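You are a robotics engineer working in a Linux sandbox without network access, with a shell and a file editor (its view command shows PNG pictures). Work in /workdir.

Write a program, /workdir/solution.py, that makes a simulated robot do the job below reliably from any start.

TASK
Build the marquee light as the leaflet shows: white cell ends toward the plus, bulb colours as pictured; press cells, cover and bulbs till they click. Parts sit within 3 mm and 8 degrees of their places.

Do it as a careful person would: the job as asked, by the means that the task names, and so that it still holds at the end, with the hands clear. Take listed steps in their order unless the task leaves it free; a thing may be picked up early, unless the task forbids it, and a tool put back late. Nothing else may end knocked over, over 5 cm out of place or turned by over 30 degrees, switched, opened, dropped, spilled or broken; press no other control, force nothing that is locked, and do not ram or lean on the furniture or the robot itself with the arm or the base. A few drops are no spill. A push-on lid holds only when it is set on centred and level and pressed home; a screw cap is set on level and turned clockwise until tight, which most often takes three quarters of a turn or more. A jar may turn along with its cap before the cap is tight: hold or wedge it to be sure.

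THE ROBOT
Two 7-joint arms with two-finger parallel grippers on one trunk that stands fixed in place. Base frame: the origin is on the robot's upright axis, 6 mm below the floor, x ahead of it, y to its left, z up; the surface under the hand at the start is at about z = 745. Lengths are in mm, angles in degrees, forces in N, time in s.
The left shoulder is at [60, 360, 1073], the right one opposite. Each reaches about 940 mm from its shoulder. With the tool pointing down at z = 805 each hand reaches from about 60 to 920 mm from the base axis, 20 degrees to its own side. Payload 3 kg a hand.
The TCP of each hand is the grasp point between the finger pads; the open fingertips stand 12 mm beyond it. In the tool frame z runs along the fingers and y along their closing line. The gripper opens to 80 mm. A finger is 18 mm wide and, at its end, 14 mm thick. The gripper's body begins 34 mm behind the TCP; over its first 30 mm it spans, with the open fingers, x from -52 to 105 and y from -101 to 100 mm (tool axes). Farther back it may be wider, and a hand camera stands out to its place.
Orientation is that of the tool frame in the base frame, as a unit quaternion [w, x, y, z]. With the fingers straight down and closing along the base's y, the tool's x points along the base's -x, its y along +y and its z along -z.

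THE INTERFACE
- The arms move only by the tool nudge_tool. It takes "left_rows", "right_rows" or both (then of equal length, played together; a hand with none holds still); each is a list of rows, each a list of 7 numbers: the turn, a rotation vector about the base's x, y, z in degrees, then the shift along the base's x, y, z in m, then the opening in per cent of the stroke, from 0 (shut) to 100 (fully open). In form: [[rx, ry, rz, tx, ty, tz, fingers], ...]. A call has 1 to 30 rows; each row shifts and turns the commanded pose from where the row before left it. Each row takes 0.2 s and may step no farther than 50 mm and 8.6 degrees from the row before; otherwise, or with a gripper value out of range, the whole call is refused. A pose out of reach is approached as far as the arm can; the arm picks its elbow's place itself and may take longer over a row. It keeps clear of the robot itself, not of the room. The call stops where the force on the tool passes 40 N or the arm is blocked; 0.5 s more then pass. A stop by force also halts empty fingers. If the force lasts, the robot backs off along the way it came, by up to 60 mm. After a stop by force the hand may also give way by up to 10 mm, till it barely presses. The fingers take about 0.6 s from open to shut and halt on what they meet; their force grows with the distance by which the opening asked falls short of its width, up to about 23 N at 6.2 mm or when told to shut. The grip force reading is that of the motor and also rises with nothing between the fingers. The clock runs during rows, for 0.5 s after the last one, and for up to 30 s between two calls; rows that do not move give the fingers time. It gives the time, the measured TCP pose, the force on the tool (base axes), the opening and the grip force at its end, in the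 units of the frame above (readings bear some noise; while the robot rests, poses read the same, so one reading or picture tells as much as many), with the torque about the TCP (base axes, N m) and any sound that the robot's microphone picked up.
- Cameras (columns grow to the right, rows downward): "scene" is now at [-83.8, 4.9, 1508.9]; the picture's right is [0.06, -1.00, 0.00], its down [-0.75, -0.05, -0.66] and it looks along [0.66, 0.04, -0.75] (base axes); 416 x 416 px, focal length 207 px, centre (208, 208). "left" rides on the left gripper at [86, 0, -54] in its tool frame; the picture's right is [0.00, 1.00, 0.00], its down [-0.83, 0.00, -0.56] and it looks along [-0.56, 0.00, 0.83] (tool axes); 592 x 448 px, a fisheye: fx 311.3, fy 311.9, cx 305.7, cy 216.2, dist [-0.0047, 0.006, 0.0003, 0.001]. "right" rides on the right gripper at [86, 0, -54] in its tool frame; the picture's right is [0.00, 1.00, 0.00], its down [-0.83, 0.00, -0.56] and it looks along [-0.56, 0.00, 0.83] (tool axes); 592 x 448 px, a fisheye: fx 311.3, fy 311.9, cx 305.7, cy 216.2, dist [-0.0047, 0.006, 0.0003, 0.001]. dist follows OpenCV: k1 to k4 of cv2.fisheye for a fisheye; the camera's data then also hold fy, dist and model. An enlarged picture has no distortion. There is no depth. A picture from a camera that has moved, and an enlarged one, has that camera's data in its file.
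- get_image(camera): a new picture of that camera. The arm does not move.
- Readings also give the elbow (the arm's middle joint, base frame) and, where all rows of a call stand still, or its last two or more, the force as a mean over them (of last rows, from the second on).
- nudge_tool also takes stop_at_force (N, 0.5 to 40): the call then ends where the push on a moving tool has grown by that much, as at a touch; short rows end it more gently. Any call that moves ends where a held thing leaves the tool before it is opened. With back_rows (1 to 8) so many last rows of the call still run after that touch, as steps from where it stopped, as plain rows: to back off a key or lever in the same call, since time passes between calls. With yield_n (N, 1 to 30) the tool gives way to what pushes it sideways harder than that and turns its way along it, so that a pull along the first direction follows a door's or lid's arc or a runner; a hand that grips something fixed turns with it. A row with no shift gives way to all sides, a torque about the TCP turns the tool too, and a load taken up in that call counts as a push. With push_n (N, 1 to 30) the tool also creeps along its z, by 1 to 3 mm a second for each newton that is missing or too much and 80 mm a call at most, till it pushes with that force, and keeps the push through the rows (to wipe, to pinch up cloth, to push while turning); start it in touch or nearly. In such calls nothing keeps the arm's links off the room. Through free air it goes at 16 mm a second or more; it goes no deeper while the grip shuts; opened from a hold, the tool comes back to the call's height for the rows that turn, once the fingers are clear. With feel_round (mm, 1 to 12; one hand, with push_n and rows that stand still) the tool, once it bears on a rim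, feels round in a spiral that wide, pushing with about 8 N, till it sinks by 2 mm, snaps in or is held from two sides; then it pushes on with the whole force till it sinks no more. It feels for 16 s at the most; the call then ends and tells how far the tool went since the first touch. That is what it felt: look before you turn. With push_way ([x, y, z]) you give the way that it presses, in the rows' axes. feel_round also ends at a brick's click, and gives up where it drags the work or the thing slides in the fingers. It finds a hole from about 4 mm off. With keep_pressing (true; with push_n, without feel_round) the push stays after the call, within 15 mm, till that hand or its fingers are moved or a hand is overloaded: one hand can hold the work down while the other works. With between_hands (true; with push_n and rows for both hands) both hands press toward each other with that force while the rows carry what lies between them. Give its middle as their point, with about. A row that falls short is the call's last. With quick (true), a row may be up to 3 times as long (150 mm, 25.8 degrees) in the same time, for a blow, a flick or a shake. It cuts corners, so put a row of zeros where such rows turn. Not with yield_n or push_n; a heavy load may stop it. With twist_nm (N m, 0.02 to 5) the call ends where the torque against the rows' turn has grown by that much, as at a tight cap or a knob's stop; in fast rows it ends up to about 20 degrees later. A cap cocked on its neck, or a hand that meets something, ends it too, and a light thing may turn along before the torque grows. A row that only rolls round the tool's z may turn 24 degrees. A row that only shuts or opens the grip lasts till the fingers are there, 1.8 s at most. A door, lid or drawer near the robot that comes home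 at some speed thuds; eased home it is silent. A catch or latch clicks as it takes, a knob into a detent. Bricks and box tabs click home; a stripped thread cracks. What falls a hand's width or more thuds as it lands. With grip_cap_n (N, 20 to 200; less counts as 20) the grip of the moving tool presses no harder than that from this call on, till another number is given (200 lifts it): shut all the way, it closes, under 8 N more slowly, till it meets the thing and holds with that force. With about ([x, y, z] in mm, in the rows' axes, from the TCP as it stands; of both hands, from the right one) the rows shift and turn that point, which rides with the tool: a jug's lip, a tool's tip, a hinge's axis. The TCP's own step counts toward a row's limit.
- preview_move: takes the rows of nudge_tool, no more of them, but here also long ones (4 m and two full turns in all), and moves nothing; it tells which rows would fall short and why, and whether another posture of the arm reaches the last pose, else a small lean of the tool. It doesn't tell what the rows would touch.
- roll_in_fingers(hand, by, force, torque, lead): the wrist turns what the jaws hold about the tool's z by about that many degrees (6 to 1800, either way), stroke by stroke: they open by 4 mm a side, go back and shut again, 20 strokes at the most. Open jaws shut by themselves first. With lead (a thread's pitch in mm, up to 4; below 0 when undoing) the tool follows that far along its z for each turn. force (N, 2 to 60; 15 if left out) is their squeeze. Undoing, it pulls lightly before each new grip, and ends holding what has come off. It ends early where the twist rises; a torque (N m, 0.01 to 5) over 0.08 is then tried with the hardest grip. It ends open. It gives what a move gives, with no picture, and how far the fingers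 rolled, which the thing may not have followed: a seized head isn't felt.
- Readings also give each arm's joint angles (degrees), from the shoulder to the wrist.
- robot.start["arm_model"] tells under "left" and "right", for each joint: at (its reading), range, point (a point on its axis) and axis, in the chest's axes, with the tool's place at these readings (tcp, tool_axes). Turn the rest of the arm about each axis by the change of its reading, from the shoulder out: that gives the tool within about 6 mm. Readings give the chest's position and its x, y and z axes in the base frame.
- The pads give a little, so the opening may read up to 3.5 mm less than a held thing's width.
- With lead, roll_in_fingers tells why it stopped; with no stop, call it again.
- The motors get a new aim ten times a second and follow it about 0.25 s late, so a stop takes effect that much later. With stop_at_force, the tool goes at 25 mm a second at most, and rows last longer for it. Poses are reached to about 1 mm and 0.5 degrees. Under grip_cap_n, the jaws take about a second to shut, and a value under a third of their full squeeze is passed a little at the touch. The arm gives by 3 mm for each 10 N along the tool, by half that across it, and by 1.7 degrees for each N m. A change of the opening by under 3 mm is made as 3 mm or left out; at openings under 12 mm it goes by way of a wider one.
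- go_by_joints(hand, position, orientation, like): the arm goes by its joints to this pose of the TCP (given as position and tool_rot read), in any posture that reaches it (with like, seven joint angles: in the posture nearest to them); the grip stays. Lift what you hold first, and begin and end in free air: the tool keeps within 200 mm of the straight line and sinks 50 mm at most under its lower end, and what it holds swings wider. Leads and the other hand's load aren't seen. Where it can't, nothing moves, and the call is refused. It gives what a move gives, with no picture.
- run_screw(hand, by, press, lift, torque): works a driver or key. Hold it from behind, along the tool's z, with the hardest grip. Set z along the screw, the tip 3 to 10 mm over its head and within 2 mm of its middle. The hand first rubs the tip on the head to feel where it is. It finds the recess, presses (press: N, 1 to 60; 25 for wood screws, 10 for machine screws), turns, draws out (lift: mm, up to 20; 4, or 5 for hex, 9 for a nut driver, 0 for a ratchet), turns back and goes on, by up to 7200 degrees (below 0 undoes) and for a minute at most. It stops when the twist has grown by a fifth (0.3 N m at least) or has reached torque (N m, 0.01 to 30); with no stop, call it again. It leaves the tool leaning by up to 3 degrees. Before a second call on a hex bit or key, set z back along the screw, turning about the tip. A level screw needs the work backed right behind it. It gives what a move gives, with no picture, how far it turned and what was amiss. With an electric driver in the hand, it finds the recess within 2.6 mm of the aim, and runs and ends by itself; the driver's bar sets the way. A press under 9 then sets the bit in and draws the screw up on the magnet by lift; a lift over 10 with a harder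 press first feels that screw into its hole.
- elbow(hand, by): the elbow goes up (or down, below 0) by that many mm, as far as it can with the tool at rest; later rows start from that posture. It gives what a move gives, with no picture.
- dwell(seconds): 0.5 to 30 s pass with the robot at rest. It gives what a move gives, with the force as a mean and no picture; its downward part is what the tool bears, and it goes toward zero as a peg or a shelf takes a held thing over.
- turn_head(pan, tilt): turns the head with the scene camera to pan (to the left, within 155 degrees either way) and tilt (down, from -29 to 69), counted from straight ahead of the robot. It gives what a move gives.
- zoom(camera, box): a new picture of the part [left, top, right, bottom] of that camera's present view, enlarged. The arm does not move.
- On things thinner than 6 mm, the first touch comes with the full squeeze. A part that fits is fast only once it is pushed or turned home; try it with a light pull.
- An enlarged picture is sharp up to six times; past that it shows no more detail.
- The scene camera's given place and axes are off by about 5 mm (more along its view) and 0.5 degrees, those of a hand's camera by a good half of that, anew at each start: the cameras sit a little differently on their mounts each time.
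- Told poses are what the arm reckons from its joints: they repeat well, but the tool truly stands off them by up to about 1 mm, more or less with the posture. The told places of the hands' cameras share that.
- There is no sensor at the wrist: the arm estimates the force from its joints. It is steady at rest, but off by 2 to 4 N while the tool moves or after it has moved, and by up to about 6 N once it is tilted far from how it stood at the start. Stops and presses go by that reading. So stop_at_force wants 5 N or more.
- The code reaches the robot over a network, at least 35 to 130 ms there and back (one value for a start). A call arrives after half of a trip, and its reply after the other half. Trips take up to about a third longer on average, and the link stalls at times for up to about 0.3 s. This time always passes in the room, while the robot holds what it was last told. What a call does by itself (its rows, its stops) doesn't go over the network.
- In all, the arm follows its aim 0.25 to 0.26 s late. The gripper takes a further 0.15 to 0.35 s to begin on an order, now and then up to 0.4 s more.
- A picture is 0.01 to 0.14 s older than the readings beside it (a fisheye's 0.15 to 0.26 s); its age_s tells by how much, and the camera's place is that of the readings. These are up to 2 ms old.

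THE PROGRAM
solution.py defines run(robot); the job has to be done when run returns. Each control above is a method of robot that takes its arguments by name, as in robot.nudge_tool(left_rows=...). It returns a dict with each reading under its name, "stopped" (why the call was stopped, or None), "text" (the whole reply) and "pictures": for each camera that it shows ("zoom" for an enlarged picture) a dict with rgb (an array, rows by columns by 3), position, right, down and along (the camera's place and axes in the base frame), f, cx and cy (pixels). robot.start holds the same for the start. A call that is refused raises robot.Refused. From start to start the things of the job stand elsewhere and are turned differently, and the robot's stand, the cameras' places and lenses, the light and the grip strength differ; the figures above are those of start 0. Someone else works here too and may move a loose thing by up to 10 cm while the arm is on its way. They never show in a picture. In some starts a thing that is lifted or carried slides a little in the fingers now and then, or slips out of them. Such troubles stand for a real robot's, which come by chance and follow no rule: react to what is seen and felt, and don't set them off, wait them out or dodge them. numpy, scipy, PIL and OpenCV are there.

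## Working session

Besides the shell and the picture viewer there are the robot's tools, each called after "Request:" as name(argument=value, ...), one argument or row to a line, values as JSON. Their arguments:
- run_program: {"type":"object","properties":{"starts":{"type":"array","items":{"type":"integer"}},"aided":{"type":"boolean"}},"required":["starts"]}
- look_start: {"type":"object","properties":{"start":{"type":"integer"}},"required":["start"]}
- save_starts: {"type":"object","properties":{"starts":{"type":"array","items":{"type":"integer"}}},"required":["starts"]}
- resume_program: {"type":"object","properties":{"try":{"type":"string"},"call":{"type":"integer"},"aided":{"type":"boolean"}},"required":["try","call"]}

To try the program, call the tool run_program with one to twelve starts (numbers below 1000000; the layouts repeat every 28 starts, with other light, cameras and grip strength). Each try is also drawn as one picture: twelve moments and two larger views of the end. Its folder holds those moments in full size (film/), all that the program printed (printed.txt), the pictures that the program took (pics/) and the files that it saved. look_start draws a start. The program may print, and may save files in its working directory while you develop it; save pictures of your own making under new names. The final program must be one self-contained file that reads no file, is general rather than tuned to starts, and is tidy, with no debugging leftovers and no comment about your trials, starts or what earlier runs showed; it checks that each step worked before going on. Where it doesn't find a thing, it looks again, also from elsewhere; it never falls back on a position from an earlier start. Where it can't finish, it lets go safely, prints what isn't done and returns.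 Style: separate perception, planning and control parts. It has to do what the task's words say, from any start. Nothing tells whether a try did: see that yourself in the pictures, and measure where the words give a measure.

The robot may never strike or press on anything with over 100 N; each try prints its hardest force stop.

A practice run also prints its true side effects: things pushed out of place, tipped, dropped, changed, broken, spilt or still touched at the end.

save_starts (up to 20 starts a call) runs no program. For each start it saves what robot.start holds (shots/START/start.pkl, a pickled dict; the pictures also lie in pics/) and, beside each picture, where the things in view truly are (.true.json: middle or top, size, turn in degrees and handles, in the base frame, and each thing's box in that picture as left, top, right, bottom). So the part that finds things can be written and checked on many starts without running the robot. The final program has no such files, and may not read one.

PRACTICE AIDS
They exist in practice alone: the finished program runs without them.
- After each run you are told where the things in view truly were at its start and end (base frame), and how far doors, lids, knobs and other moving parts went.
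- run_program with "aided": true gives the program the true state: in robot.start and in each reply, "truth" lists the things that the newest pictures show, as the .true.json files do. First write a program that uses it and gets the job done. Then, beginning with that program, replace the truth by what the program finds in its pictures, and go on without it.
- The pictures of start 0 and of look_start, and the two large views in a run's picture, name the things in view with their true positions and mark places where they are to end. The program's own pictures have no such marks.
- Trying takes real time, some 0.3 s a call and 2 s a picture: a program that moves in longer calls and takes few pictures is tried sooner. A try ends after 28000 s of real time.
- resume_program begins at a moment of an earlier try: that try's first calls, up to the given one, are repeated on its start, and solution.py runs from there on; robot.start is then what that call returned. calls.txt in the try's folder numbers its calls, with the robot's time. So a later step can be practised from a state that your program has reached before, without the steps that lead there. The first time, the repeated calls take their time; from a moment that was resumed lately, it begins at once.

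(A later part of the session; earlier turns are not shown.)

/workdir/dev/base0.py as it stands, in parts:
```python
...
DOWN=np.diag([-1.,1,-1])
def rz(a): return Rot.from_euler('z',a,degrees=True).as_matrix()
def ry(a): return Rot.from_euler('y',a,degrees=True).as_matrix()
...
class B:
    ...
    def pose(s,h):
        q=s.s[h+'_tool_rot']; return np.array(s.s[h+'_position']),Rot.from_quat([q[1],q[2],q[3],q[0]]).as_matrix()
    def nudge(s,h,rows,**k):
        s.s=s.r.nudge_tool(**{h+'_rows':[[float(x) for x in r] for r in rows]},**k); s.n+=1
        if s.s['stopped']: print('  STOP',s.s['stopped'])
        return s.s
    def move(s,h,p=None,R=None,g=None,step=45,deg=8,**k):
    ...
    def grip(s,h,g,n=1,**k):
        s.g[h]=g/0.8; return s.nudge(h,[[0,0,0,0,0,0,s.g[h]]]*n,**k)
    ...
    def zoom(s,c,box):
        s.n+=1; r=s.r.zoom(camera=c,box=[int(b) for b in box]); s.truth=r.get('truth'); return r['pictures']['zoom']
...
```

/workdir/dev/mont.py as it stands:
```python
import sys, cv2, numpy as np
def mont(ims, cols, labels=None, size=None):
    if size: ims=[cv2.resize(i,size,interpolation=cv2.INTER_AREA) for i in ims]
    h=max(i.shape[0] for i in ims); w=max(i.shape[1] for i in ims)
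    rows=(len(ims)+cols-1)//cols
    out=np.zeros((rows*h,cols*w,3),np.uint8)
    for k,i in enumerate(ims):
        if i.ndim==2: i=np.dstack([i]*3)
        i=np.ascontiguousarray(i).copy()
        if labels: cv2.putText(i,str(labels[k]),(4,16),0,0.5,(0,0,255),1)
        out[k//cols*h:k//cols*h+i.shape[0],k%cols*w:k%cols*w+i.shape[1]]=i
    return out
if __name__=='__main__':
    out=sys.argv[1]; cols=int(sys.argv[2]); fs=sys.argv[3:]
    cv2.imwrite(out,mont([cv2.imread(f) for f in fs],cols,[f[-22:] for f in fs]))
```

View /workdir/v/a.png

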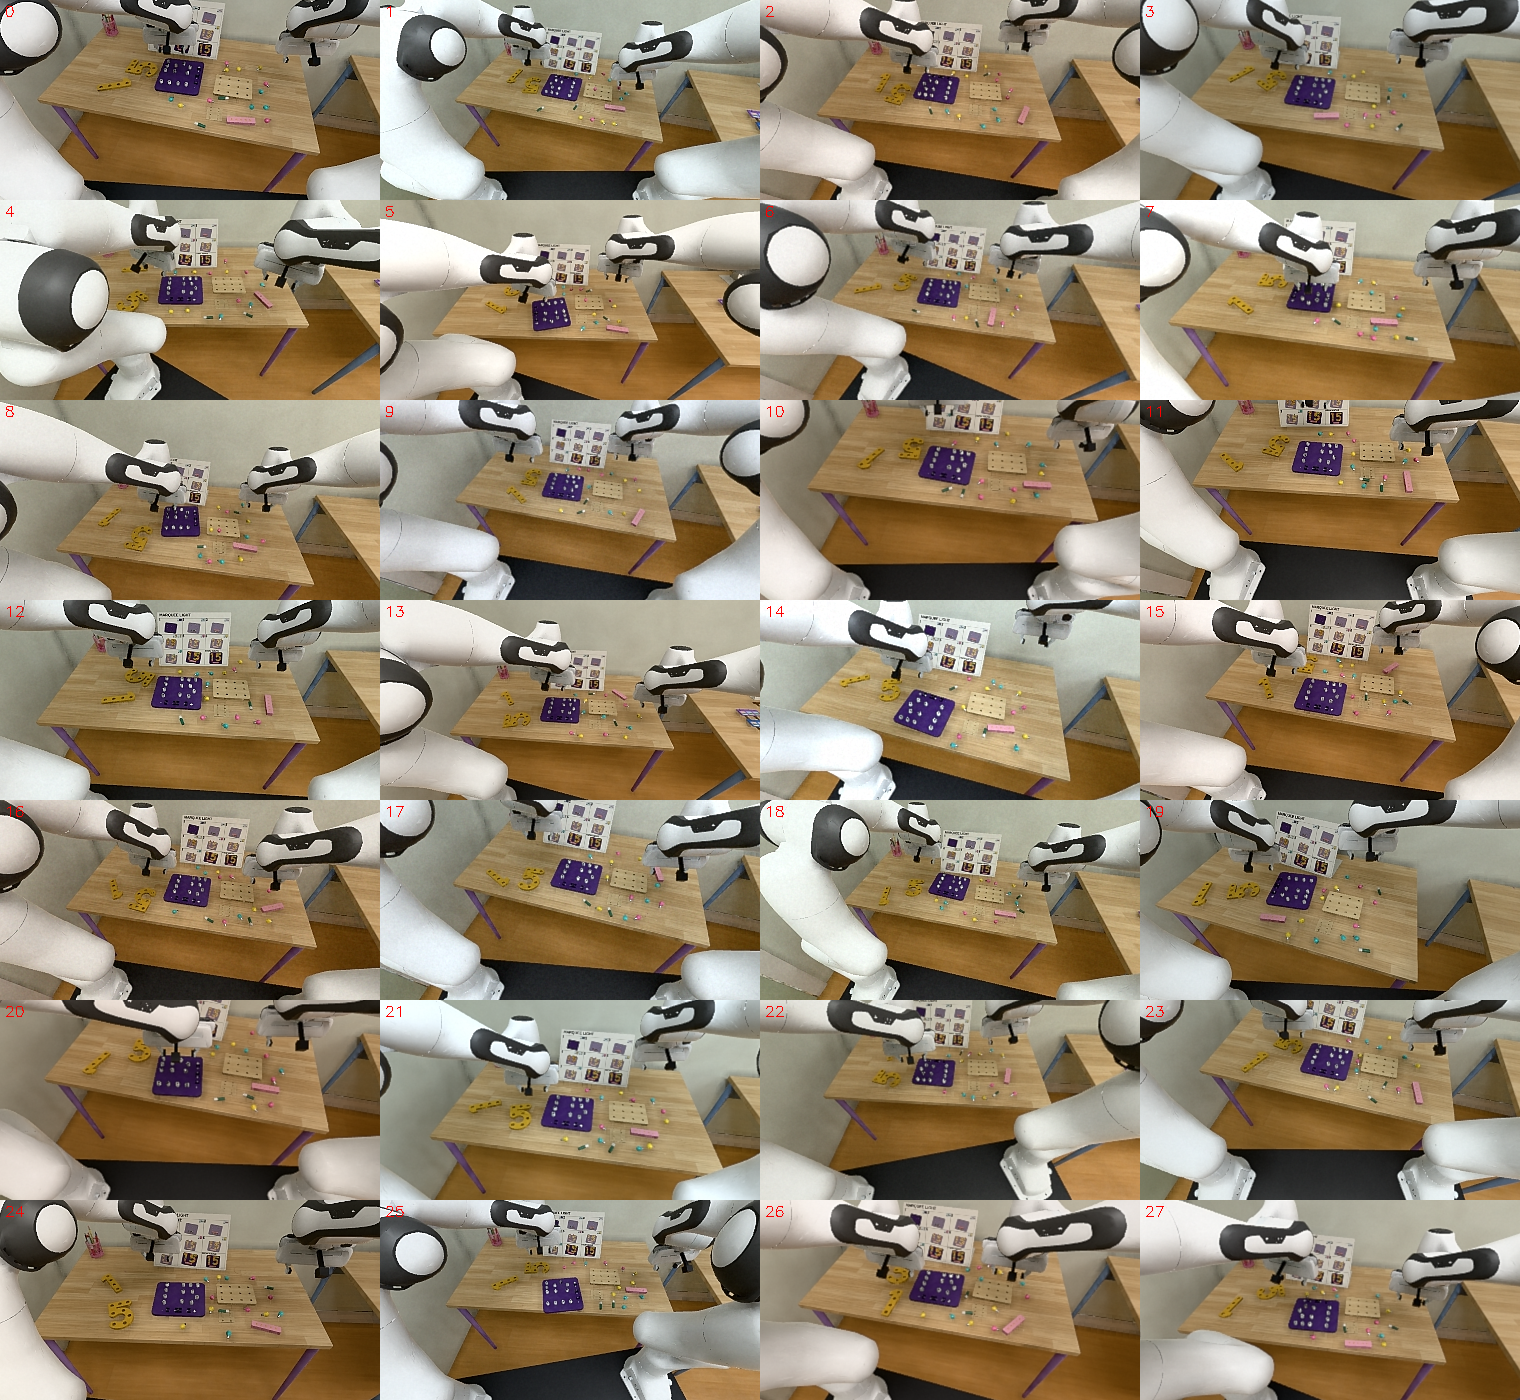

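View /workdir/v/b.png

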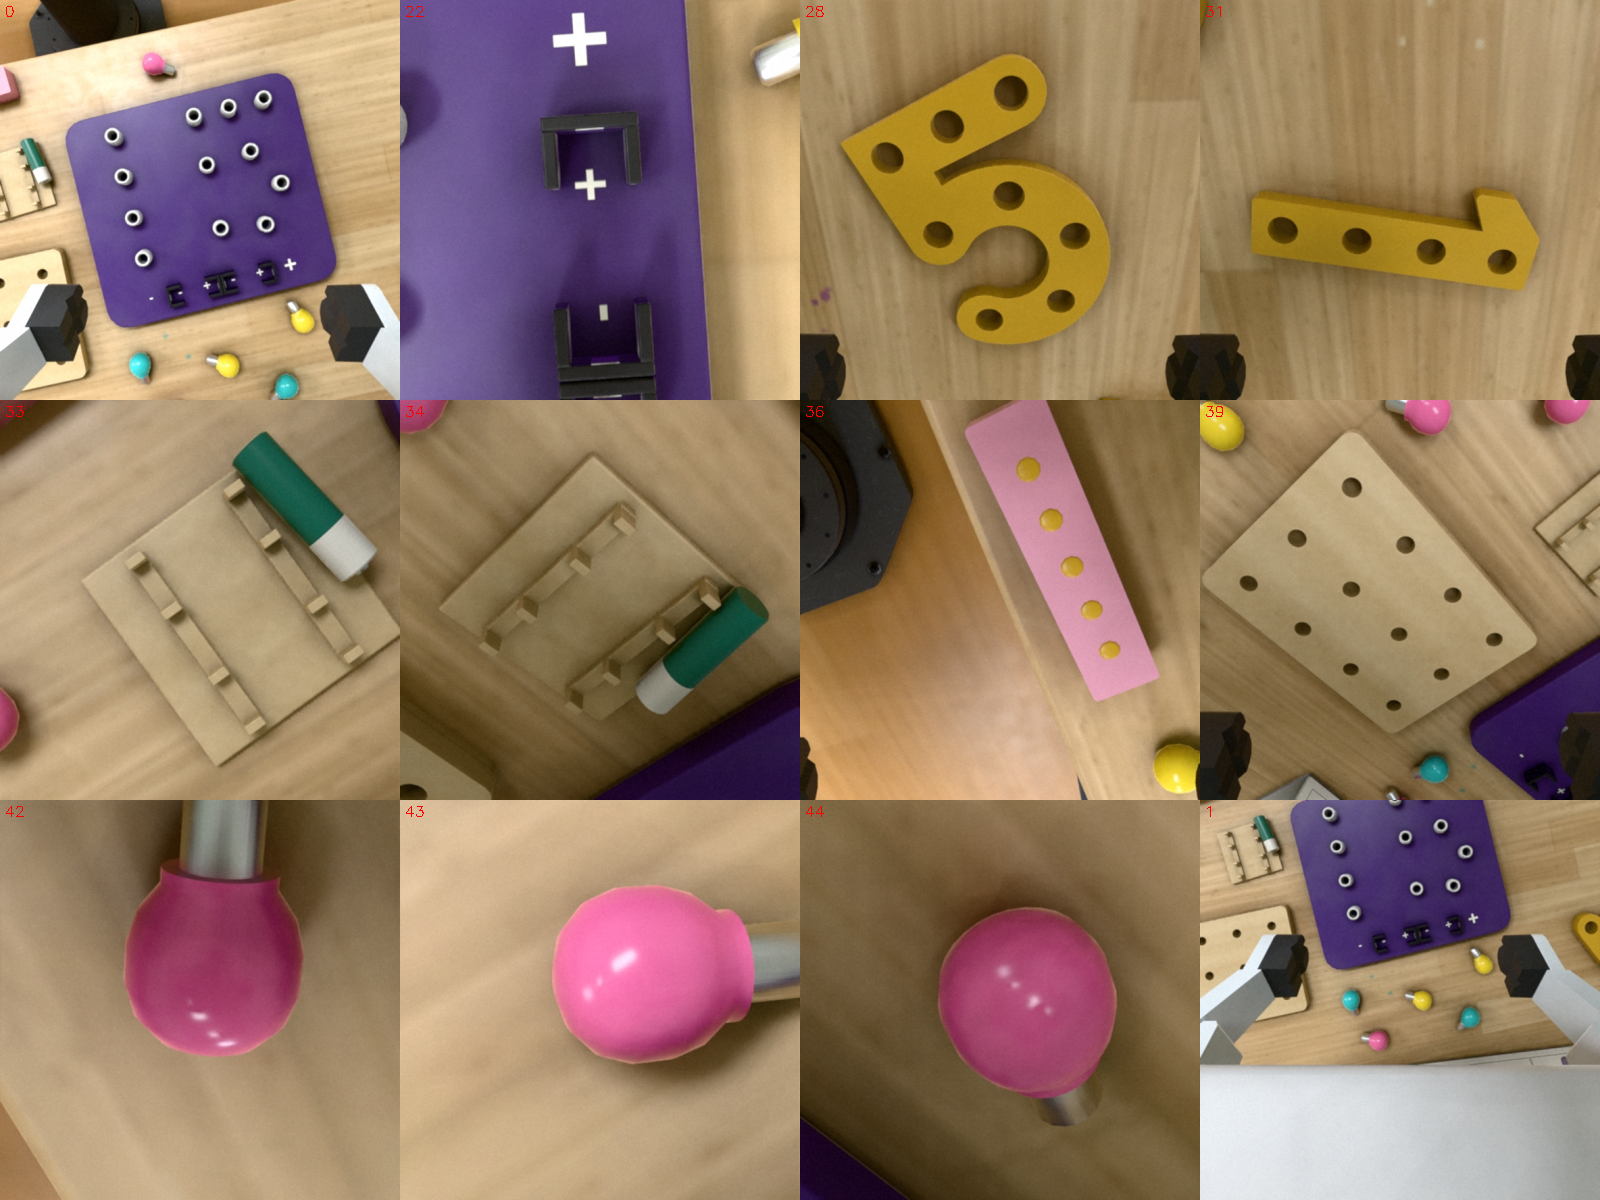

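```bash
cd /workdir && cat > dev/base1.py <<'E'
import pickle,sys
class A(B):
    def __init__(s,robot,h='left',yaw_hint=0):
        B.__init__(s,robot); s.h=h; s.data=[]; s.yaw=yaw_hint; s.sync()
    def sync(s):
        p,R=s.pose(s.h); s.p=p; s.R=R
        y=np.degrees(np.arctan2(-R[0,1],R[1,1])); s.yaw+=(y-s.yaw+180)%360-180; s.pitch=np.degrees(np.arctan2(R[2,0],-R[2,2]))
    def go(s,p=None,yaw=None,pitch=None,g=None,step=40,still=0,**k):
        p=s.p if p is None else np.array(p,float); yaw=s.yaw if yaw is None else yaw; pitch=s.pitch if pitch is None else pitch
        if g is not None: s.g[s.h]=g/.8
        n=int(np.ceil(max(np.linalg.norm(p-s.p)/step,np.hypot(yaw-s.yaw,pitch-s.pitch)/7.5,1)))
        P=[(s.p,s.R)]+[(s.p+(p-s.p)*u,rz(s.yaw+(yaw-s.yaw)*u)@ry(s.pitch+(pitch-s.pitch)*u)@DOWN) for u in list(np.arange(1,n+1)/n)+[1]*still]
        rows=[[*Rot.from_matrix(b[1]@a[1].T).as_rotvec(degrees=True),*((b[0]-a[0])/1000),s.g[s.h]] for a,b in zip(P,P[1:])]
        s.p,s.R=P[-1]; s.yaw,s.pitch=yaw,pitch
        for i in range(0,len(rows),30):
            s.nudge(s.h,rows[i:i+30],**k)
            if s.s['stopped']: break
        if s.s['stopped'] or 'push_n' in k: s.sync()
    def up(s,d,**k): s.go(s.p+[0,0,d],**k)
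    def st(s,tag):
        p,R=s.pose(s.h); tx=[l for l in s.s['text'].split('\n') if 'sound' in l.lower() or 'click' in l.lower()]
        print(s.n,tag,'p',p,'err',p-s.p,'F',s.s[s.h+'_force'],'w',s.s[s.h+'_grip_width'],tx,[k for k in s.s if 'sound' in k]); sys.stdout.flush()
    def shot(s,tag,box=(156,130,456,430)):
        c=s.zoom(s.h,box); s.data.append(dict(tag=tag,pic=c,pose=s.pose(s.h),w=s.s[s.h+'_grip_width'],truth=s.truth))
    def near(s,p):
        t=min(s.truth,key=lambda t:np.linalg.norm(np.array(t['centre'])-p)); print('   truth',t['name'],t['centre'],t['yaw'],t['tilt'],t['foot_top_z'])
    def save(s): pickle.dump(s.data,open('data.pkl','wb')); sys.stdout.flush()
def tr(yaw,pitch): return rz(yaw)@ry(pitch)@DOWN
BD=np.array([551.87,334.14,748.9]); RB=rz(103.9); ZT=749.5
E
cat > dev/e6.py <<'E'
def run(robot):
    sys.stdout=open('log.txt','w')
    a=A(robot); a.move('right',[450,-500,1000],DOWN)
    G=np.array([-1.5,0,6]); g=np.array([404.1,281.9,ZT+11]); y=-103
    p=g-tr(y,50)@G
    a.go(p+[0,0,60],y,50,g=40,still=1); a.st('above'); a.shot('above')
    a.go(p,step=15,still=1); a.st('down'); a.shot('down')
    a.grip('left',0); a.st('shut'); a.shot('shut')
    a.up(100); a.shot('lifted')
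    S=BD+RB@[14,86,30]; y=0
    p=S+[0,0,24]-tr(y,-24)@G
    a.go(p+[0,0,50],y,-24); a.go(p+[0,0,5],step=15,still=1); a.st('over'); a.shot('over'); a.near(S); a.shot('over',(230,200,380,350))
    for i in range(22):
        a.up(-1.5 if i else -4); a.st('in %.1f'%(p[2]-a.p[2]))
        if abs(a.s['left_force'][2])>30: break
    print(a.s['text'])
    a.shot('in'); a.near(S); a.up(6); a.grip('left',36); a.up(50); a.shot('done'); a.near(S)
    a.save()
E
cat dev/base0.py dev/base1.py dev/e6.py > solution.py
```

```text
(no output)
```

Request:
run_program(
  starts=[27],
  aided=true,
)

```text
start 27: the program ran to its end; ended at 34 s after 33 calls; force stops 0; side effects: none; picture: runs/010_start27/film.png
truly, at the start (base frame, mm): marquee board middle [552.0, 334.0, 765.0], turned 104.0 degrees; gold numeral one middle [444.0, 792.0, 756.0], turned 91.0 degrees; gold numeral five middle [625.0, 662.0, 756.0], turned -142.0 degrees; pink globe bulb middle [533.0, 40.0, 759.0], turned -150.0 degrees; yellow globe bulb middle [729.0, 358.0, 759.0], turned -66.0 degrees; teal globe bulb middle [823.0, 37.0, 759.0], turned -26.0 degrees; pink globe bulb middle [608.0, 9.0, 759.0], turned -80.0 degrees; yellow globe bulb middle [488.0, -44.0, 759.0], turned -52.0 degrees; teal globe bulb middle [528.0, -20.0, 759.0], turned 133.0 degrees; pink globe bulb middle [406.0, 288.0, 759.0], turned 77.0 degrees; yellow globe bulb middle [709.0, -41.0, 759.0], turned -69.0 degrees; teal globe bulb middle [735.0, 269.0, 759.0], turned 47.0 degrees; pink globe bulb middle [784.0, 299.0, 759.0], turned -54.0 degrees; yellow globe bulb middle [678.0, 441.0, 759.0], turned -148.0 degrees; teal globe bulb middle [757.0, 424.0, 759.0], turned -35.0 degrees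; light cell middle [510.0, 156.0, 761.0], turned 24.0 degrees
truly, at the end (base frame, mm): marquee board middle [551.0, 335.0, 765.0], turned 104.0 degrees; gold numeral one middle [444.0, 792.0, 756.0], turned 91.0 degrees; gold numeral five middle [625.0, 662.0, 756.0], turned -142.0 degrees; pink globe bulb middle [533.0, 40.0, 759.0], turned -150.0 degrees; yellow globe bulb middle [729.0, 358.0, 759.0], turned -66.0 degrees; teal globe bulb middle [823.0, 37.0, 759.0], turned -26.0 degrees; pink globe bulb middle [608.0, 9.0, 759.0], turned -80.0 degrees; yellow globe bulb middle [488.0, -44.0, 759.0], turned -52.0 degrees; teal globe bulb middle [528.0, -20.0, 759.0], turned 133.0 degrees; pink globe bulb middle [465.0, 328.0, 785.0], turned -179.0 degrees; yellow globe bulb middle [709.0, -41.0, 759.0], turned -69.0 degrees; teal globe bulb middle [735.0, 269.0, 759.0], turned 47.0 degrees; pink globe bulb middle [784.0, 299.0, 759.0], turned -54.0 degrees; yellow globe bulb middle [678.0, 441.0, 759.0], turned -148.0 degrees; teal globe bulb middle [757.0, 424.0, 759.0], turned -35.0 degrees; light cell middle [510.0, 156.0, 761.0], turned 24.0 degrees
```

```bash
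cd /workdir && cat runs/010_start27/log.txt; python3 dev/mont.py v/a.png 3 runs/010_start27/pics/*zoom*.png; python3 -c "
import cv2;i=cv2.imread('v/a.png');cv2.imwrite('v/a.png',cv2.resize(i,None,fx=.75,fy=.75,interpolation=cv2.INTER_AREA))"
```

```text
2 above p [403.5 279.7 825.1] err [ 0.22  1.34 -0.41] F [-0.1, -0.4, 0.9] w 40.0 [] []
4 down p [404.  279.5 765.2] err [ 0.72  1.14 -0.31] F [-0.6, -0.9, 0.9] w 40.0 [] []
6 shut p [403.9 279.6 765.2] err [ 0.62  1.24 -0.31] F [-0.6, -0.9, 1.0] w 21.0 [] []
11 over p [461.9 329.1 811.2] err [ 0.69  2.03 -1.57] F [-0.9, -1.7, 2.8] w 21.0 [] []
   truth pink globe bulb [465.0, 329.0, 801.0] -179.0 0 [783.0, 819.0]
14 in -1.0 p [461.7 329.1 807.8] err [ 0.49  2.03 -0.97] F [-1.0, -1.9, 3.4] w 21.0 [] []
15 in 0.5 p [461.9 328.8 807. ] err [ 0.69  1.73 -0.27] F [-0.2, -2.7, 5.2] w 21.0 [] []
16 in 2.0 p [461.9 327.9 806.1] err [0.69 0.83 0.33] F [1.1, -4.1, 6.7] w 21.0 [] []
17 in 3.5 p [461.3 328.2 802.7] err [ 0.09  1.13 -1.57] F [-0.5, -3.2, 2.8] w 21.0 [] []
18 in 5.0 p [461.2 328.9 801.9] err [-0.01  1.83 -0.87] F [-1.0, -3.0, 3.0] w 21.0 [] []
19 in 6.5 p [461.3 328.6 800.2] err [ 0.09  1.53 -1.07] F [-1.3, -0.9, 2.2] w 21.0 [] []
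20 in 8.0 p [461.3 328.8 798.5] err [ 0.09  1.73 -1.27] F [-1.0, 0.2, 1.8] w 21.0 [] []
21 in 9.5 p [461.4 328.7 797. ] err [ 0.19  1.63 -1.27] F [-0.9, 0.2, 2.4] w 21.0 [] []
22 in 11.0 p [461.3 328.6 796.8] err [0.09 1.53 0.03] F [-1.3, 0.6, 5.5] w 21.0 [] []
23 in 12.5 p [461.2 328.4 796.7] err [-0.01  1.33  1.43] F [-1.0, 0.8, 8.7] w 21.0 [] []
24 in 14.0 p [461.2 328.2 796.5] err [-0.01  1.13  2.73] F [-0.5, 1.5, 14.6] w 21.0 [] []
25 in 15.5 p [461.  328.3 796.6] err [-0.21  1.23  4.33] F [0.5, 0.5, 17.8] w 21.0 [] []
26 in 17.0 p [461.6 328.4 795.7] err [0.39 1.33 4.93] F [-0.5, 1.4, 20.4] w 21.0 [] []
27 in 18.5 p [461.6 328.4 795.7] err [0.39 1.33 6.43] F [-0.3, 2.5, 25.3] w 21.0 [] []
28 in 20.0 p [461.6 328.4 795.5] err [0.39 1.33 7.73] F [0.2, 3.0, 30.9] w 21.0 [] []
t: 30.5
left_position: [461.6, 328.4, 795.5]
left_tool_rot: [0.212, 0.002, 0.977, 0.0]
left_force: [0.2, 3.0, 30.9]
left_moment: [-0.03, -0.2, -0.02]
left_grip_width: 21.0
left_gripper_force: 23.7
left_joint angles: [-81.7, 47.1, 66.0, 152.5, -123.8, 35.1, 89.3]
left_elbow: [171.2, 600.9, 1264.0]
right_position: [450.3, -500.0, 999.3]
right_tool_rot: [0.001, 0.001, 1.0, 0.0]
right_force: [1.7, 0.5, -1.8]
right_moment: [-0.11, 0.04, 0.05]
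right_grip_width: 80.0
right_gripper_force: 0.0
right_joint angles: [0.1, -18.4, -19.9, 148.8, -8.2, 48.9, -13.4]
right_elbow: [34.1, -388.1, 1396.9]
left joints allow a turn about the tool's z of: [360.0, -60.0]
chest position: [-0.4, -0.1, 1073.0]
chest axes: [[1.0, 0.0, 0.0004], [0.0, 1.0, 0.0002], [-0.0004, -0.0002, 1.0]]
head pan, tilt: [20.1, 42.3]
   truth pink globe bulb [465.0, 328.0, 785.0] -179.0 0 [768.0, 803.0]
   truth pink globe bulb [465.0, 328.0, 785.0] -179.0 0 [768.0, 803.0]
```

View /workdir/v/a.png

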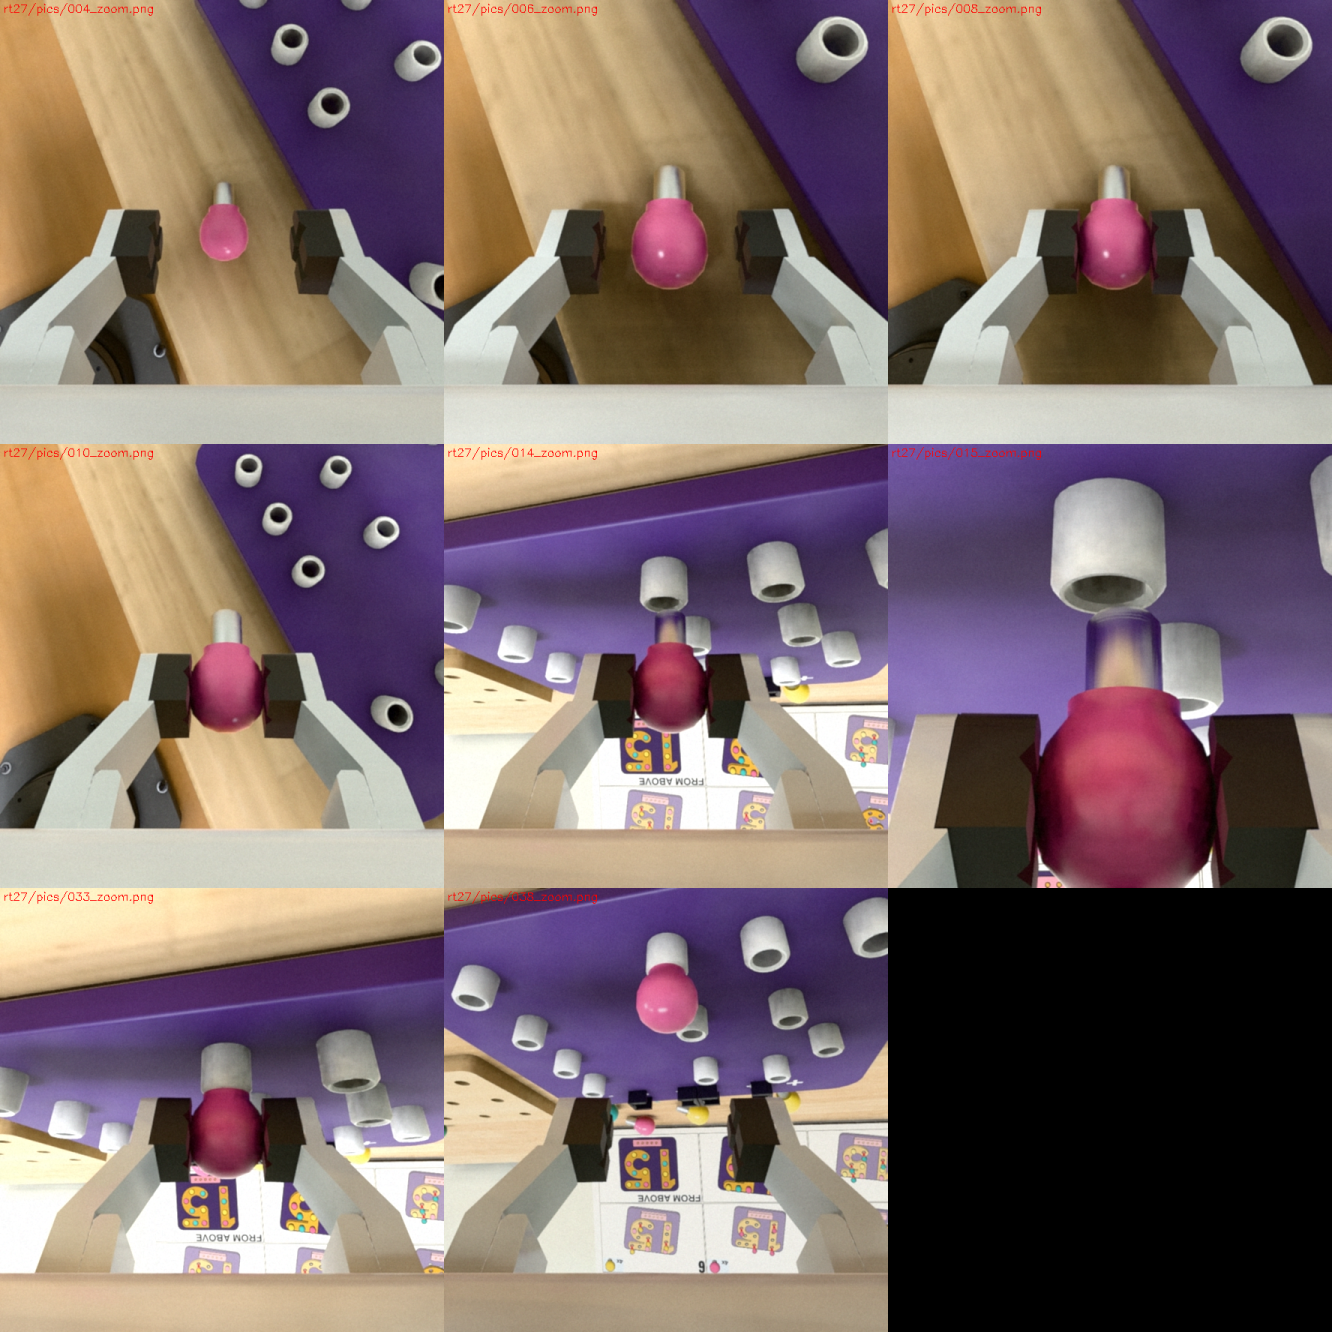

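```bash
cd /workdir && sed -n 22,33p runs/010_start27/calls.txt | cut -c1-250; cat > dev/e7.py <<'E'
def run(robot):
    sys.stdout=open('log.txt','w')
    a=A(robot); keys=set(a.s)
    def st(t):
        a.st(t); new=set(a.s)-keys
        ls=[l for l in a.s['text'].split('\n') if not l.startswith(('left','right','chest','head','t:'))]
        if new or ls: print('   NEW',new,ls)
    for depth in (5,8,12):
        z=a.p[2]
        a.up(-depth,step=2); st('press %d'%depth); a.shot('x'); a.near([465,328,785])
        a.up(depth-2,step=2); st('free')
        for i in range(4): a.up(1.5); st('pull')
        a.shot('x'); a.near([465,328,785]); a.near([552,334,765])
        a.go([*a.p[:2],z],step=2)
    a.save()
E
cat dev/base0.py dev/base1.py dev/e7.py > solution.py
```

```text
22 25.7 s nudge_tool
23 26.5 s nudge_tool
24 27.3 s nudge_tool
25 28.1 s nudge_tool
26 28.9 s nudge_tool
27 29.7 s nudge_tool
28 30.5 s nudge_tool
29 30.6 s zoom
30 31.4 s nudge_tool
31 32.8 s nudge_tool
32 33.9 s nudge_tool
33 34.0 s zoom
```

Request:
resume_program(
  try="010_start27",
  call=21,
  aided=true,
)

```text
start 27: the program ran to its end; ended at 46 s after 27 calls; force stops 0; side effects: mq bulb6 is still touched; picture: runs/011_start27/film.png
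truly, at the start (base frame, mm): marquee board middle [552.0, 334.0, 765.0], turned 104.0 degrees; gold numeral one middle [444.0, 792.0, 756.0], turned 91.0 degrees; gold numeral five middle [625.0, 662.0, 756.0], turned -142.0 degrees; pink globe bulb middle [533.0, 40.0, 759.0], turned -150.0 degrees; yellow globe bulb middle [729.0, 358.0, 759.0], turned -66.0 degrees; teal globe bulb middle [823.0, 37.0, 759.0], turned -26.0 degrees; pink globe bulb middle [608.0, 9.0, 759.0], turned -80.0 degrees; yellow globe bulb middle [488.0, -44.0, 759.0], turned -52.0 degrees; teal globe bulb middle [528.0, -20.0, 759.0], turned 133.0 degrees; pink globe bulb middle [406.0, 288.0, 759.0], turned 77.0 degrees; yellow globe bulb middle [709.0, -41.0, 759.0], turned -69.0 degrees; teal globe bulb middle [735.0, 269.0, 759.0], turned 47.0 degrees; pink globe bulb middle [784.0, 299.0, 759.0], turned -54.0 degrees; yellow globe bulb middle [678.0, 441.0, 759.0], turned -148.0 degrees; teal globe bulb middle [757.0, 424.0, 759.0], turned -35.0 degrees; light cell middle [510.0, 156.0, 761.0], turned 24.0 degrees
truly, at the end (base frame, mm): marquee board middle [550.0, 335.0, 766.0], turned 104.0 degrees; gold numeral one middle [444.0, 792.0, 756.0], turned 91.0 degrees; gold numeral five middle [625.0, 662.0, 756.0], turned -142.0 degrees; pink globe bulb middle [533.0, 40.0, 759.0], turned -150.0 degrees; yellow globe bulb middle [729.0, 358.0, 759.0], turned -66.0 degrees; teal globe bulb middle [823.0, 37.0, 759.0], turned -26.0 degrees; pink globe bulb middle [608.0, 9.0, 759.0], turned -80.0 degrees; yellow globe bulb middle [488.0, -44.0, 759.0], turned -52.0 degrees; teal globe bulb middle [528.0, -20.0, 759.0], turned 133.0 degrees; pink globe bulb middle [464.0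, 328.0, 788.0], turned -178.0 degrees; yellow globe bulb middle [709.0, -41.0, 759.0], turned -69.0 degrees; teal globe bulb middle [735.0, 269.0, 759.0], turned 47.0 degrees; pink globe bulb middle [784.0, 299.0, 759.0], turned -54.0 degrees; yellow globe bulb middle [678.0, 441.0, 759.0], turned -148.0 degrees; teal globe bulb middle [757.0, 424.0, 759.0], turned -35.0 degrees; light cell middle [510.0, 156.0, 761.0], turned 24.0 degrees
```

```bash
cd /workdir && cat $(ls -d runs/* | tail -1)/log.txt
```

```text
1 press 5 p [461.1 328.1 796.6] err [-0.1 -0.5  4.5] F [-1.3, 0.5, 14.2] w 21.0 [] []
   truth pink globe bulb [464.0, 328.0, 786.0] -179.0 1 [769.0, 804.0]
3 free p [460.9 328.2 796.8] err [-0.3 -0.4  1.7] F [-0.3, -1.1, 8.5] w 21.0 [] []
4 pull p [461.2 328.4 797. ] err [ 0.  -0.2  0.4] F [-1.5, -0.1, 2.6] w 21.0 [] []
5 pull p [461.3 328.5 797.8] err [ 0.1 -0.1 -0.3] F [-0.9, -0.3, 1.8] w 21.0 [] []
6 pull p [461.2 328.5 799.5] err [ 0.  -0.1 -0.1] F [-1.7, -0.6, 1.9] w 21.0 [] []
7 pull p [461.2 328.5 801. ] err [ 0.  -0.1 -0.1] F [-1.4, -1.3, 1.4] w 21.0 [] []
   truth pink globe bulb [464.0, 329.0, 791.0] -178.0 1 [773.0, 808.0]
   truth marquee board [552.0, 335.0, 765.0] 104.0 0 [750.0, 780.0]
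10 press 8 p [461.2 328.4 795.7] err [ 0.  -0.2  6.6] F [-1.0, 1.1, 21.1] w 21.0 [] []
   NEW {'heard'} ['heard: snap']
   truth pink globe bulb [465.0, 328.0, 785.0] -179.0 0 [768.0, 803.0]
12 free p [461.2 328.4 795.7] err [ 0.  -0.2  0.6] F [-2.0, -1.0, 4.5] w 21.0 [] []
13 pull p [461.3 328.5 795.8] err [ 0.1 -0.1 -0.8] F [-2.4, -1.7, -1.5] w 21.0 [] []
14 pull p [461.8 328.4 796.8] err [ 0.6 -0.2 -1.3] F [-1.7, -1.4, -2.5] w 21.0 [] []
15 pull p [461.9 328.6 798.6] err [ 0.7  0.  -1. ] F [-0.8, -1.6, -2.7] w 21.0 [] []
16 pull p [461.9 329.  800. ] err [ 0.7  0.4 -1.1] F [-1.7, -1.6, -2.4] w 21.0 [] []
   truth pink globe bulb [465.0, 329.0, 790.0] -178.0 1 [772.0, 808.0]
   truth marquee board [551.0, 335.0, 767.0] 104.0 1 [749.0, 785.0]
19 press 12 p [461.2 328.6 794. ] err [0.  0.  8.9] F [-1.2, 1.8, 29.8] w 21.1 [] []
   truth pink globe bulb [464.0, 329.0, 785.0] -178.0 0 [768.0, 803.0]
21 free p [461.4 328.7 793.9] err [ 0.2  0.1 -1.2] F [-2.0, -1.9, -0.3] w 20.8 [] []
22 pull p [461.4 329.1 795.6] err [ 0.2  0.5 -1. ] F [-1.2, -1.9, -1.1] w 20.8 [] []
23 pull p [462.  329.  797.3] err [ 0.8  0.4 -0.8] F [-0.8, -1.4, -1.2] w 20.8 [] []
24 pull p [462.1 328.8 798.3] err [ 0.9  0.2 -1.3] F [-1.3, -1.5, -1.4] w 20.8 [] []
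25 pull p [461.4 328.9 800.1] err [ 0.2  0.3 -1. ] F [0.0, -1.2, -1.9] w 20.8 [] []
   truth pink globe bulb [464.0, 329.0, 791.0] -178.0 2 [774.0, 809.0]
   truth marquee board [551.0, 335.0, 768.0] 104.0 2 [749.0, 787.0]
```

```bash
cd /workdir && python3 - <<'E'
import re
s=open('dev/base1.py').read()
s=s.replace("tx,[k for k in s.s if 'sound' in k])","s.s.get('heard',''))")
s=s.replace("    def up(s,d","""    def fine(s,p,tol=.35):
        for i in range(4):
            e=np.array(p)-s.pose(s.h)[0]
            if np.abs(e).max()<tol: break
            s.go(s.p+e*(1 if i==0 else .7))
        print('   fine',i,np.array(p)-s.pose(s.h)[0])
    def up(s,d""")
open('dev/base1.py','w').write(s)
E
cat > dev/e8.py <<'E'
def run(robot):
    sys.stdout=open('log.txt','w')
    a=A(robot); a.move('right',[450,-500,1000],DOWN)
    a.go([520,0,1000],-30,34); a.shot('look',(106,16,506,416))
    for t in a.truth:
        if 'bulb' not in t['name']: print(t)
    a.go([420,40,850],-30,34); a.shot('look',(156,66,456,366))
    for t in a.truth:
        if 'bulb' not in t['name']: print(t)
    a.go([680,250,900],-30,0); a.shot('look',(156,66,456,366))
    for t in a.truth:
        if 'bulb' not in t['name']: print(t)
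    # numerals
    for O,yaw,gp,gy in (((462.6,876.1),91.5,(-72,21),-90),((649,706.6),-142,(32.5,86),180)):
        p=np.r_[O,ZT]+rz(yaw)@[*gp,14]; y=yaw+gy
        a.go(p+[0,0,90],y,0,g=52); a.go(p+[0,0,20]); a.fine(p+[0,0,20]); a.shot('num'); a.up(-20,step=10,stop_at_force=8); a.st('down'); a.grip('left',0); a.st('shut'); a.shot('shut',(106,16,506,416))
        a.up(70); a.shot('lift',(106,16,506,416)); a.near(a.p); a.st('lift')
        p=BD+RB@[*gp,14.6+16]; y=(103.9+gy+180)%360-180
        a.go(p+[0,0,50],y); a.go(p+[0,0,18]); a.fine(p+[0,0,18]); a.shot('over',(106,16,506,416)); a.near(a.p)
        a.up(-21,step=2,stop_at_force=6); a.st('set'); print('left',a.p[2]-p[2]); a.shot('set',(106,16,506,416)); a.near(a.p)
        a.grip('left',46); a.up(80); a.shot('free',(106,16,506,416)); a.near(p)
    a.save()
E
cat dev/base0.py dev/base1.py dev/e8.py > solution.py
```

```text
(no output)
```

Request:
run_program(
  starts=[27],
  aided=true,
)

```text
start 27: the program ran to its end; ended at 58 s after 54 calls; force stops 0; side effects: none; picture: runs/012_start27/film.png
truly, at the start (base frame, mm): marquee board middle [552.0, 334.0, 765.0], turned 104.0 degrees; gold numeral one middle [444.0, 792.0, 756.0], turned 91.0 degrees; gold numeral five middle [625.0, 662.0, 756.0], turned -142.0 degrees; pink globe bulb middle [533.0, 40.0, 759.0], turned -150.0 degrees; yellow globe bulb middle [729.0, 358.0, 759.0], turned -66.0 degrees; teal globe bulb middle [823.0, 37.0, 759.0], turned -26.0 degrees; pink globe bulb middle [608.0, 9.0, 759.0], turned -80.0 degrees; yellow globe bulb middle [488.0, -44.0, 759.0], turned -52.0 degrees; teal globe bulb middle [528.0, -20.0, 759.0], turned 133.0 degrees; pink globe bulb middle [406.0, 288.0, 759.0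], turned 77.0 degrees; yellow globe bulb middle [709.0, -41.0, 759.0], turned -69.0 degrees; teal globe bulb middle [735.0, 269.0, 759.0], turned 47.0 degrees; pink globe bulb middle [784.0, 299.0, 759.0], turned -54.0 degrees; yellow globe bulb middle [678.0, 441.0, 759.0], turned -148.0 degrees; teal globe bulb middle [757.0, 424.0, 759.0], turned -35.0 degrees; light cell middle [510.0, 156.0, 761.0], turned 24.0 degrees
truly, at the end (base frame, mm): marquee board middle [551.0, 334.0, 765.0], turned 104.0 degrees; gold numeral one middle [551.0, 249.0, 772.0], turned 104.0 degrees; gold numeral five middle [625.0, 662.0, 756.0], turned -142.0 degrees; pink globe bulb middle [533.0, 40.0, 759.0], turned -150.0 degrees; yellow globe bulb middle [729.0, 358.0, 759.0], turned -66.0 degrees; teal globe bulb middle [823.0, 37.0, 759.0], turned -26.0 degrees; pink globe bulb middle [608.0, 9.0, 759.0], turned -80.0 degrees; yellow globe bulb middle [488.0, -44.0, 759.0], turned -52.0 degrees; teal globe bulb middle [528.0, -20.0, 759.0], turned 133.0 degrees; pink globe bulb middle [406.0, 288.0, 759.0], turned 77.0 degrees; yellow globe bulb middle [709.0, -41.0, 759.0], turned -69.0 degrees; teal globe bulb middle [735.0, 269.0, 759.0], turned 47.0 degrees; pink globe bulb middle [784.0, 299.0, 759.0], turned -54.0 degrees; yellow globe bulb middle [678.0, 441.0, 759.0], turned -148.0 degrees; teal globe bulb middle [757.0, 424.0, 759.0], turned -35.0 degrees; light cell middle [510.0, 156.0, 761.0], turned 24.0 degrees
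```

```bash
cd /workdir && cat > dev/last.sh <<'E'
#!/bin/bash
# usage: last.sh cols scale
cd /workdir; d=$(ls -d runs/* | tail -1); echo $d; cat $d/log.txt
python3 dev/mont.py v/a.png ${1:-4} $d/pics/*zoom*.png; python3 -c "
import cv2;i=cv2.imread('v/a.png');cv2.imwrite('v/a.png',cv2.resize(i,None,fx=${2:-.6},fy=${2:-.6},interpolation=cv2.INTER_AREA))"
E
chmod +x dev/last.sh; dev/last.sh 4 .6
```

```text
runs/012_start27
{'name': 'marquee board', 'centre': [552.0, 334.0, 765.0], 'size': [252.0, 228.0, 30.0], 'yaw': 104.0, 'tilt': 0, 'foot_top_z': [750.0, 780.0]}
{'name': 'gold numeral one', 'centre': [444.0, 792.0, 756.0], 'size': [58.0, 166.0, 12.0], 'yaw': 91.0, 'tilt': 0, 'foot_top_z': [750.0, 762.0]}
{'name': 'gold numeral five', 'centre': [625.0, 662.0, 756.0], 'size': [112.0, 165.0, 12.0], 'yaw': -142.0, 'tilt': 0, 'foot_top_z': [750.0, 762.0]}
{'name': 'light cell', 'centre': [510.0, 156.0, 761.0], 'size': [50.0, 14.0, 14.0], 'yaw': 24.0, 'tilt': 0, 'foot_top_z': [754.0, 768.0]}
{'name': 'marquee board', 'centre': [552.0, 334.0, 765.0], 'size': [252.0, 228.0, 30.0], 'yaw': 104.0, 'tilt': 0, 'foot_top_z': [750.0, 780.0]}
{'name': 'gold numeral one', 'centre': [444.0, 792.0, 756.0], 'size': [58.0, 166.0, 12.0], 'yaw': 91.0, 'tilt': 0, 'foot_top_z': [750.0, 762.0]}
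{'name': 'gold numeral five', 'centre': [625.0, 662.0, 756.0], 'size': [112.0, 165.0, 12.0], 'yaw': -142.0, 'tilt': 0, 'foot_top_z': [750.0, 762.0]}
{'name': 'light cell', 'centre': [510.0, 156.0, 761.0], 'size': [50.0, 14.0, 14.0], 'yaw': 24.0, 'tilt': 0, 'foot_top_z': [754.0, 768.0]}
{'name': 'marquee board', 'centre': [552.0, 334.0, 765.0], 'size': [252.0, 228.0, 30.0], 'yaw': 104.0, 'tilt': 0, 'foot_top_z': [750.0, 780.0]}
{'name': 'gold numeral one', 'centre': [444.0, 792.0, 756.0], 'size': [58.0, 166.0, 12.0], 'yaw': 91.0, 'tilt': 0, 'foot_top_z': [750.0, 762.0]}
{'name': 'gold numeral five', 'centre': [625.0, 662.0, 756.0], 'size': [112.0, 165.0, 12.0], 'yaw': -142.0, 'tilt': 0, 'foot_top_z': [750.0, 762.0]}
{'name': 'light cell', 'centre': [510.0, 156.0, 761.0], 'size': [50.0, 14.0, 14.0], 'yaw': 24.0, 'tilt': 0, 'foot_top_z': [754.0, 768.0]}
   fine 3 [ 0.29 -0.23  0.  ]
14 down p [443.2 803.  763.4] err [-0.41 -0.25  1.27] F [-0.5, -0.2, 2.6] w 52.0 
15 shut p [443.2 803.2 763.2] err [-0.41 -0.05  1.07] F [-0.5, -0.1, 2.4] w 35.2 
   truth gold numeral one [444.0, 792.0, 826.0] 91.0 0 [820.0, 832.0]
18 lift p [443.1 803.3 832.6] err [-0.51  0.05  0.47] F [-0.4, -2.6, 0.5] w 35.2 
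   fine 3 [ 0.38 -0.2   0.  ]
   truth gold numeral one [552.0, 249.0, 790.0] 104.0 0 [783.0, 796.0]
  STOP stopped in row 11 (left hand): the force on the tool changed by as much as was asked; the commanded pose now lies on the row's line, as far along as the tool got
26 set p [548.2 259.3 779.4] err [0. 0. 0.] F [0.2, -0.4, 2.2] w 35.2 
left -0.10000000000002274
   truth gold numeral one [552.0, 249.0, 772.0] 104.0 0 [766.0, 778.0]
   truth gold numeral one [552.0, 249.0, 772.0] 104.0 0 [766.0, 778.0]
   fine 3 [ 0.04 -0.38  0.1 ]
  STOP stopped in row 2 (left hand): the force on the tool changed by as much as was asked; the commanded pose now lies on the row's line, as far along as the tool got
38 down p [676.8 619.2 773.6] err [0. 0. 0.] F [-3.8, -2.6, 6.7] w 52.2 
39 shut p [676.7 619.1 773.6] err [-0.1 -0.1  0. ] F [-0.7, -1.1, 1.7] w 0.0 
   truth gold numeral five [625.0, 662.0, 756.0] -142.0 0 [750.0, 762.0]
42 lift p [676.  619.  842.4] err [-0.8 -0.2 -1.2] F [-0.4, 0.1, 0.0] w 0.0 
   fine 3 [ 0.18 -0.87  0.5 ]
   truth pink globe bulb [406.0, 288.0, 759.0] 77.0 74 [744.0, 775.0]
50 set p [460.8 345.2 777.8] err [ 0.48 -0.14  0.84] F [-1.8, -0.4, 5.3] w 0.0 
left -2.5399999999999636
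   truth pink globe bulb [406.0, 288.0, 759.0] 77.0 74 [744.0, 775.0]
   truth pink globe bulb [406.0, 288.0, 759.0] 77.0 74 [744.0, 775.0]
```

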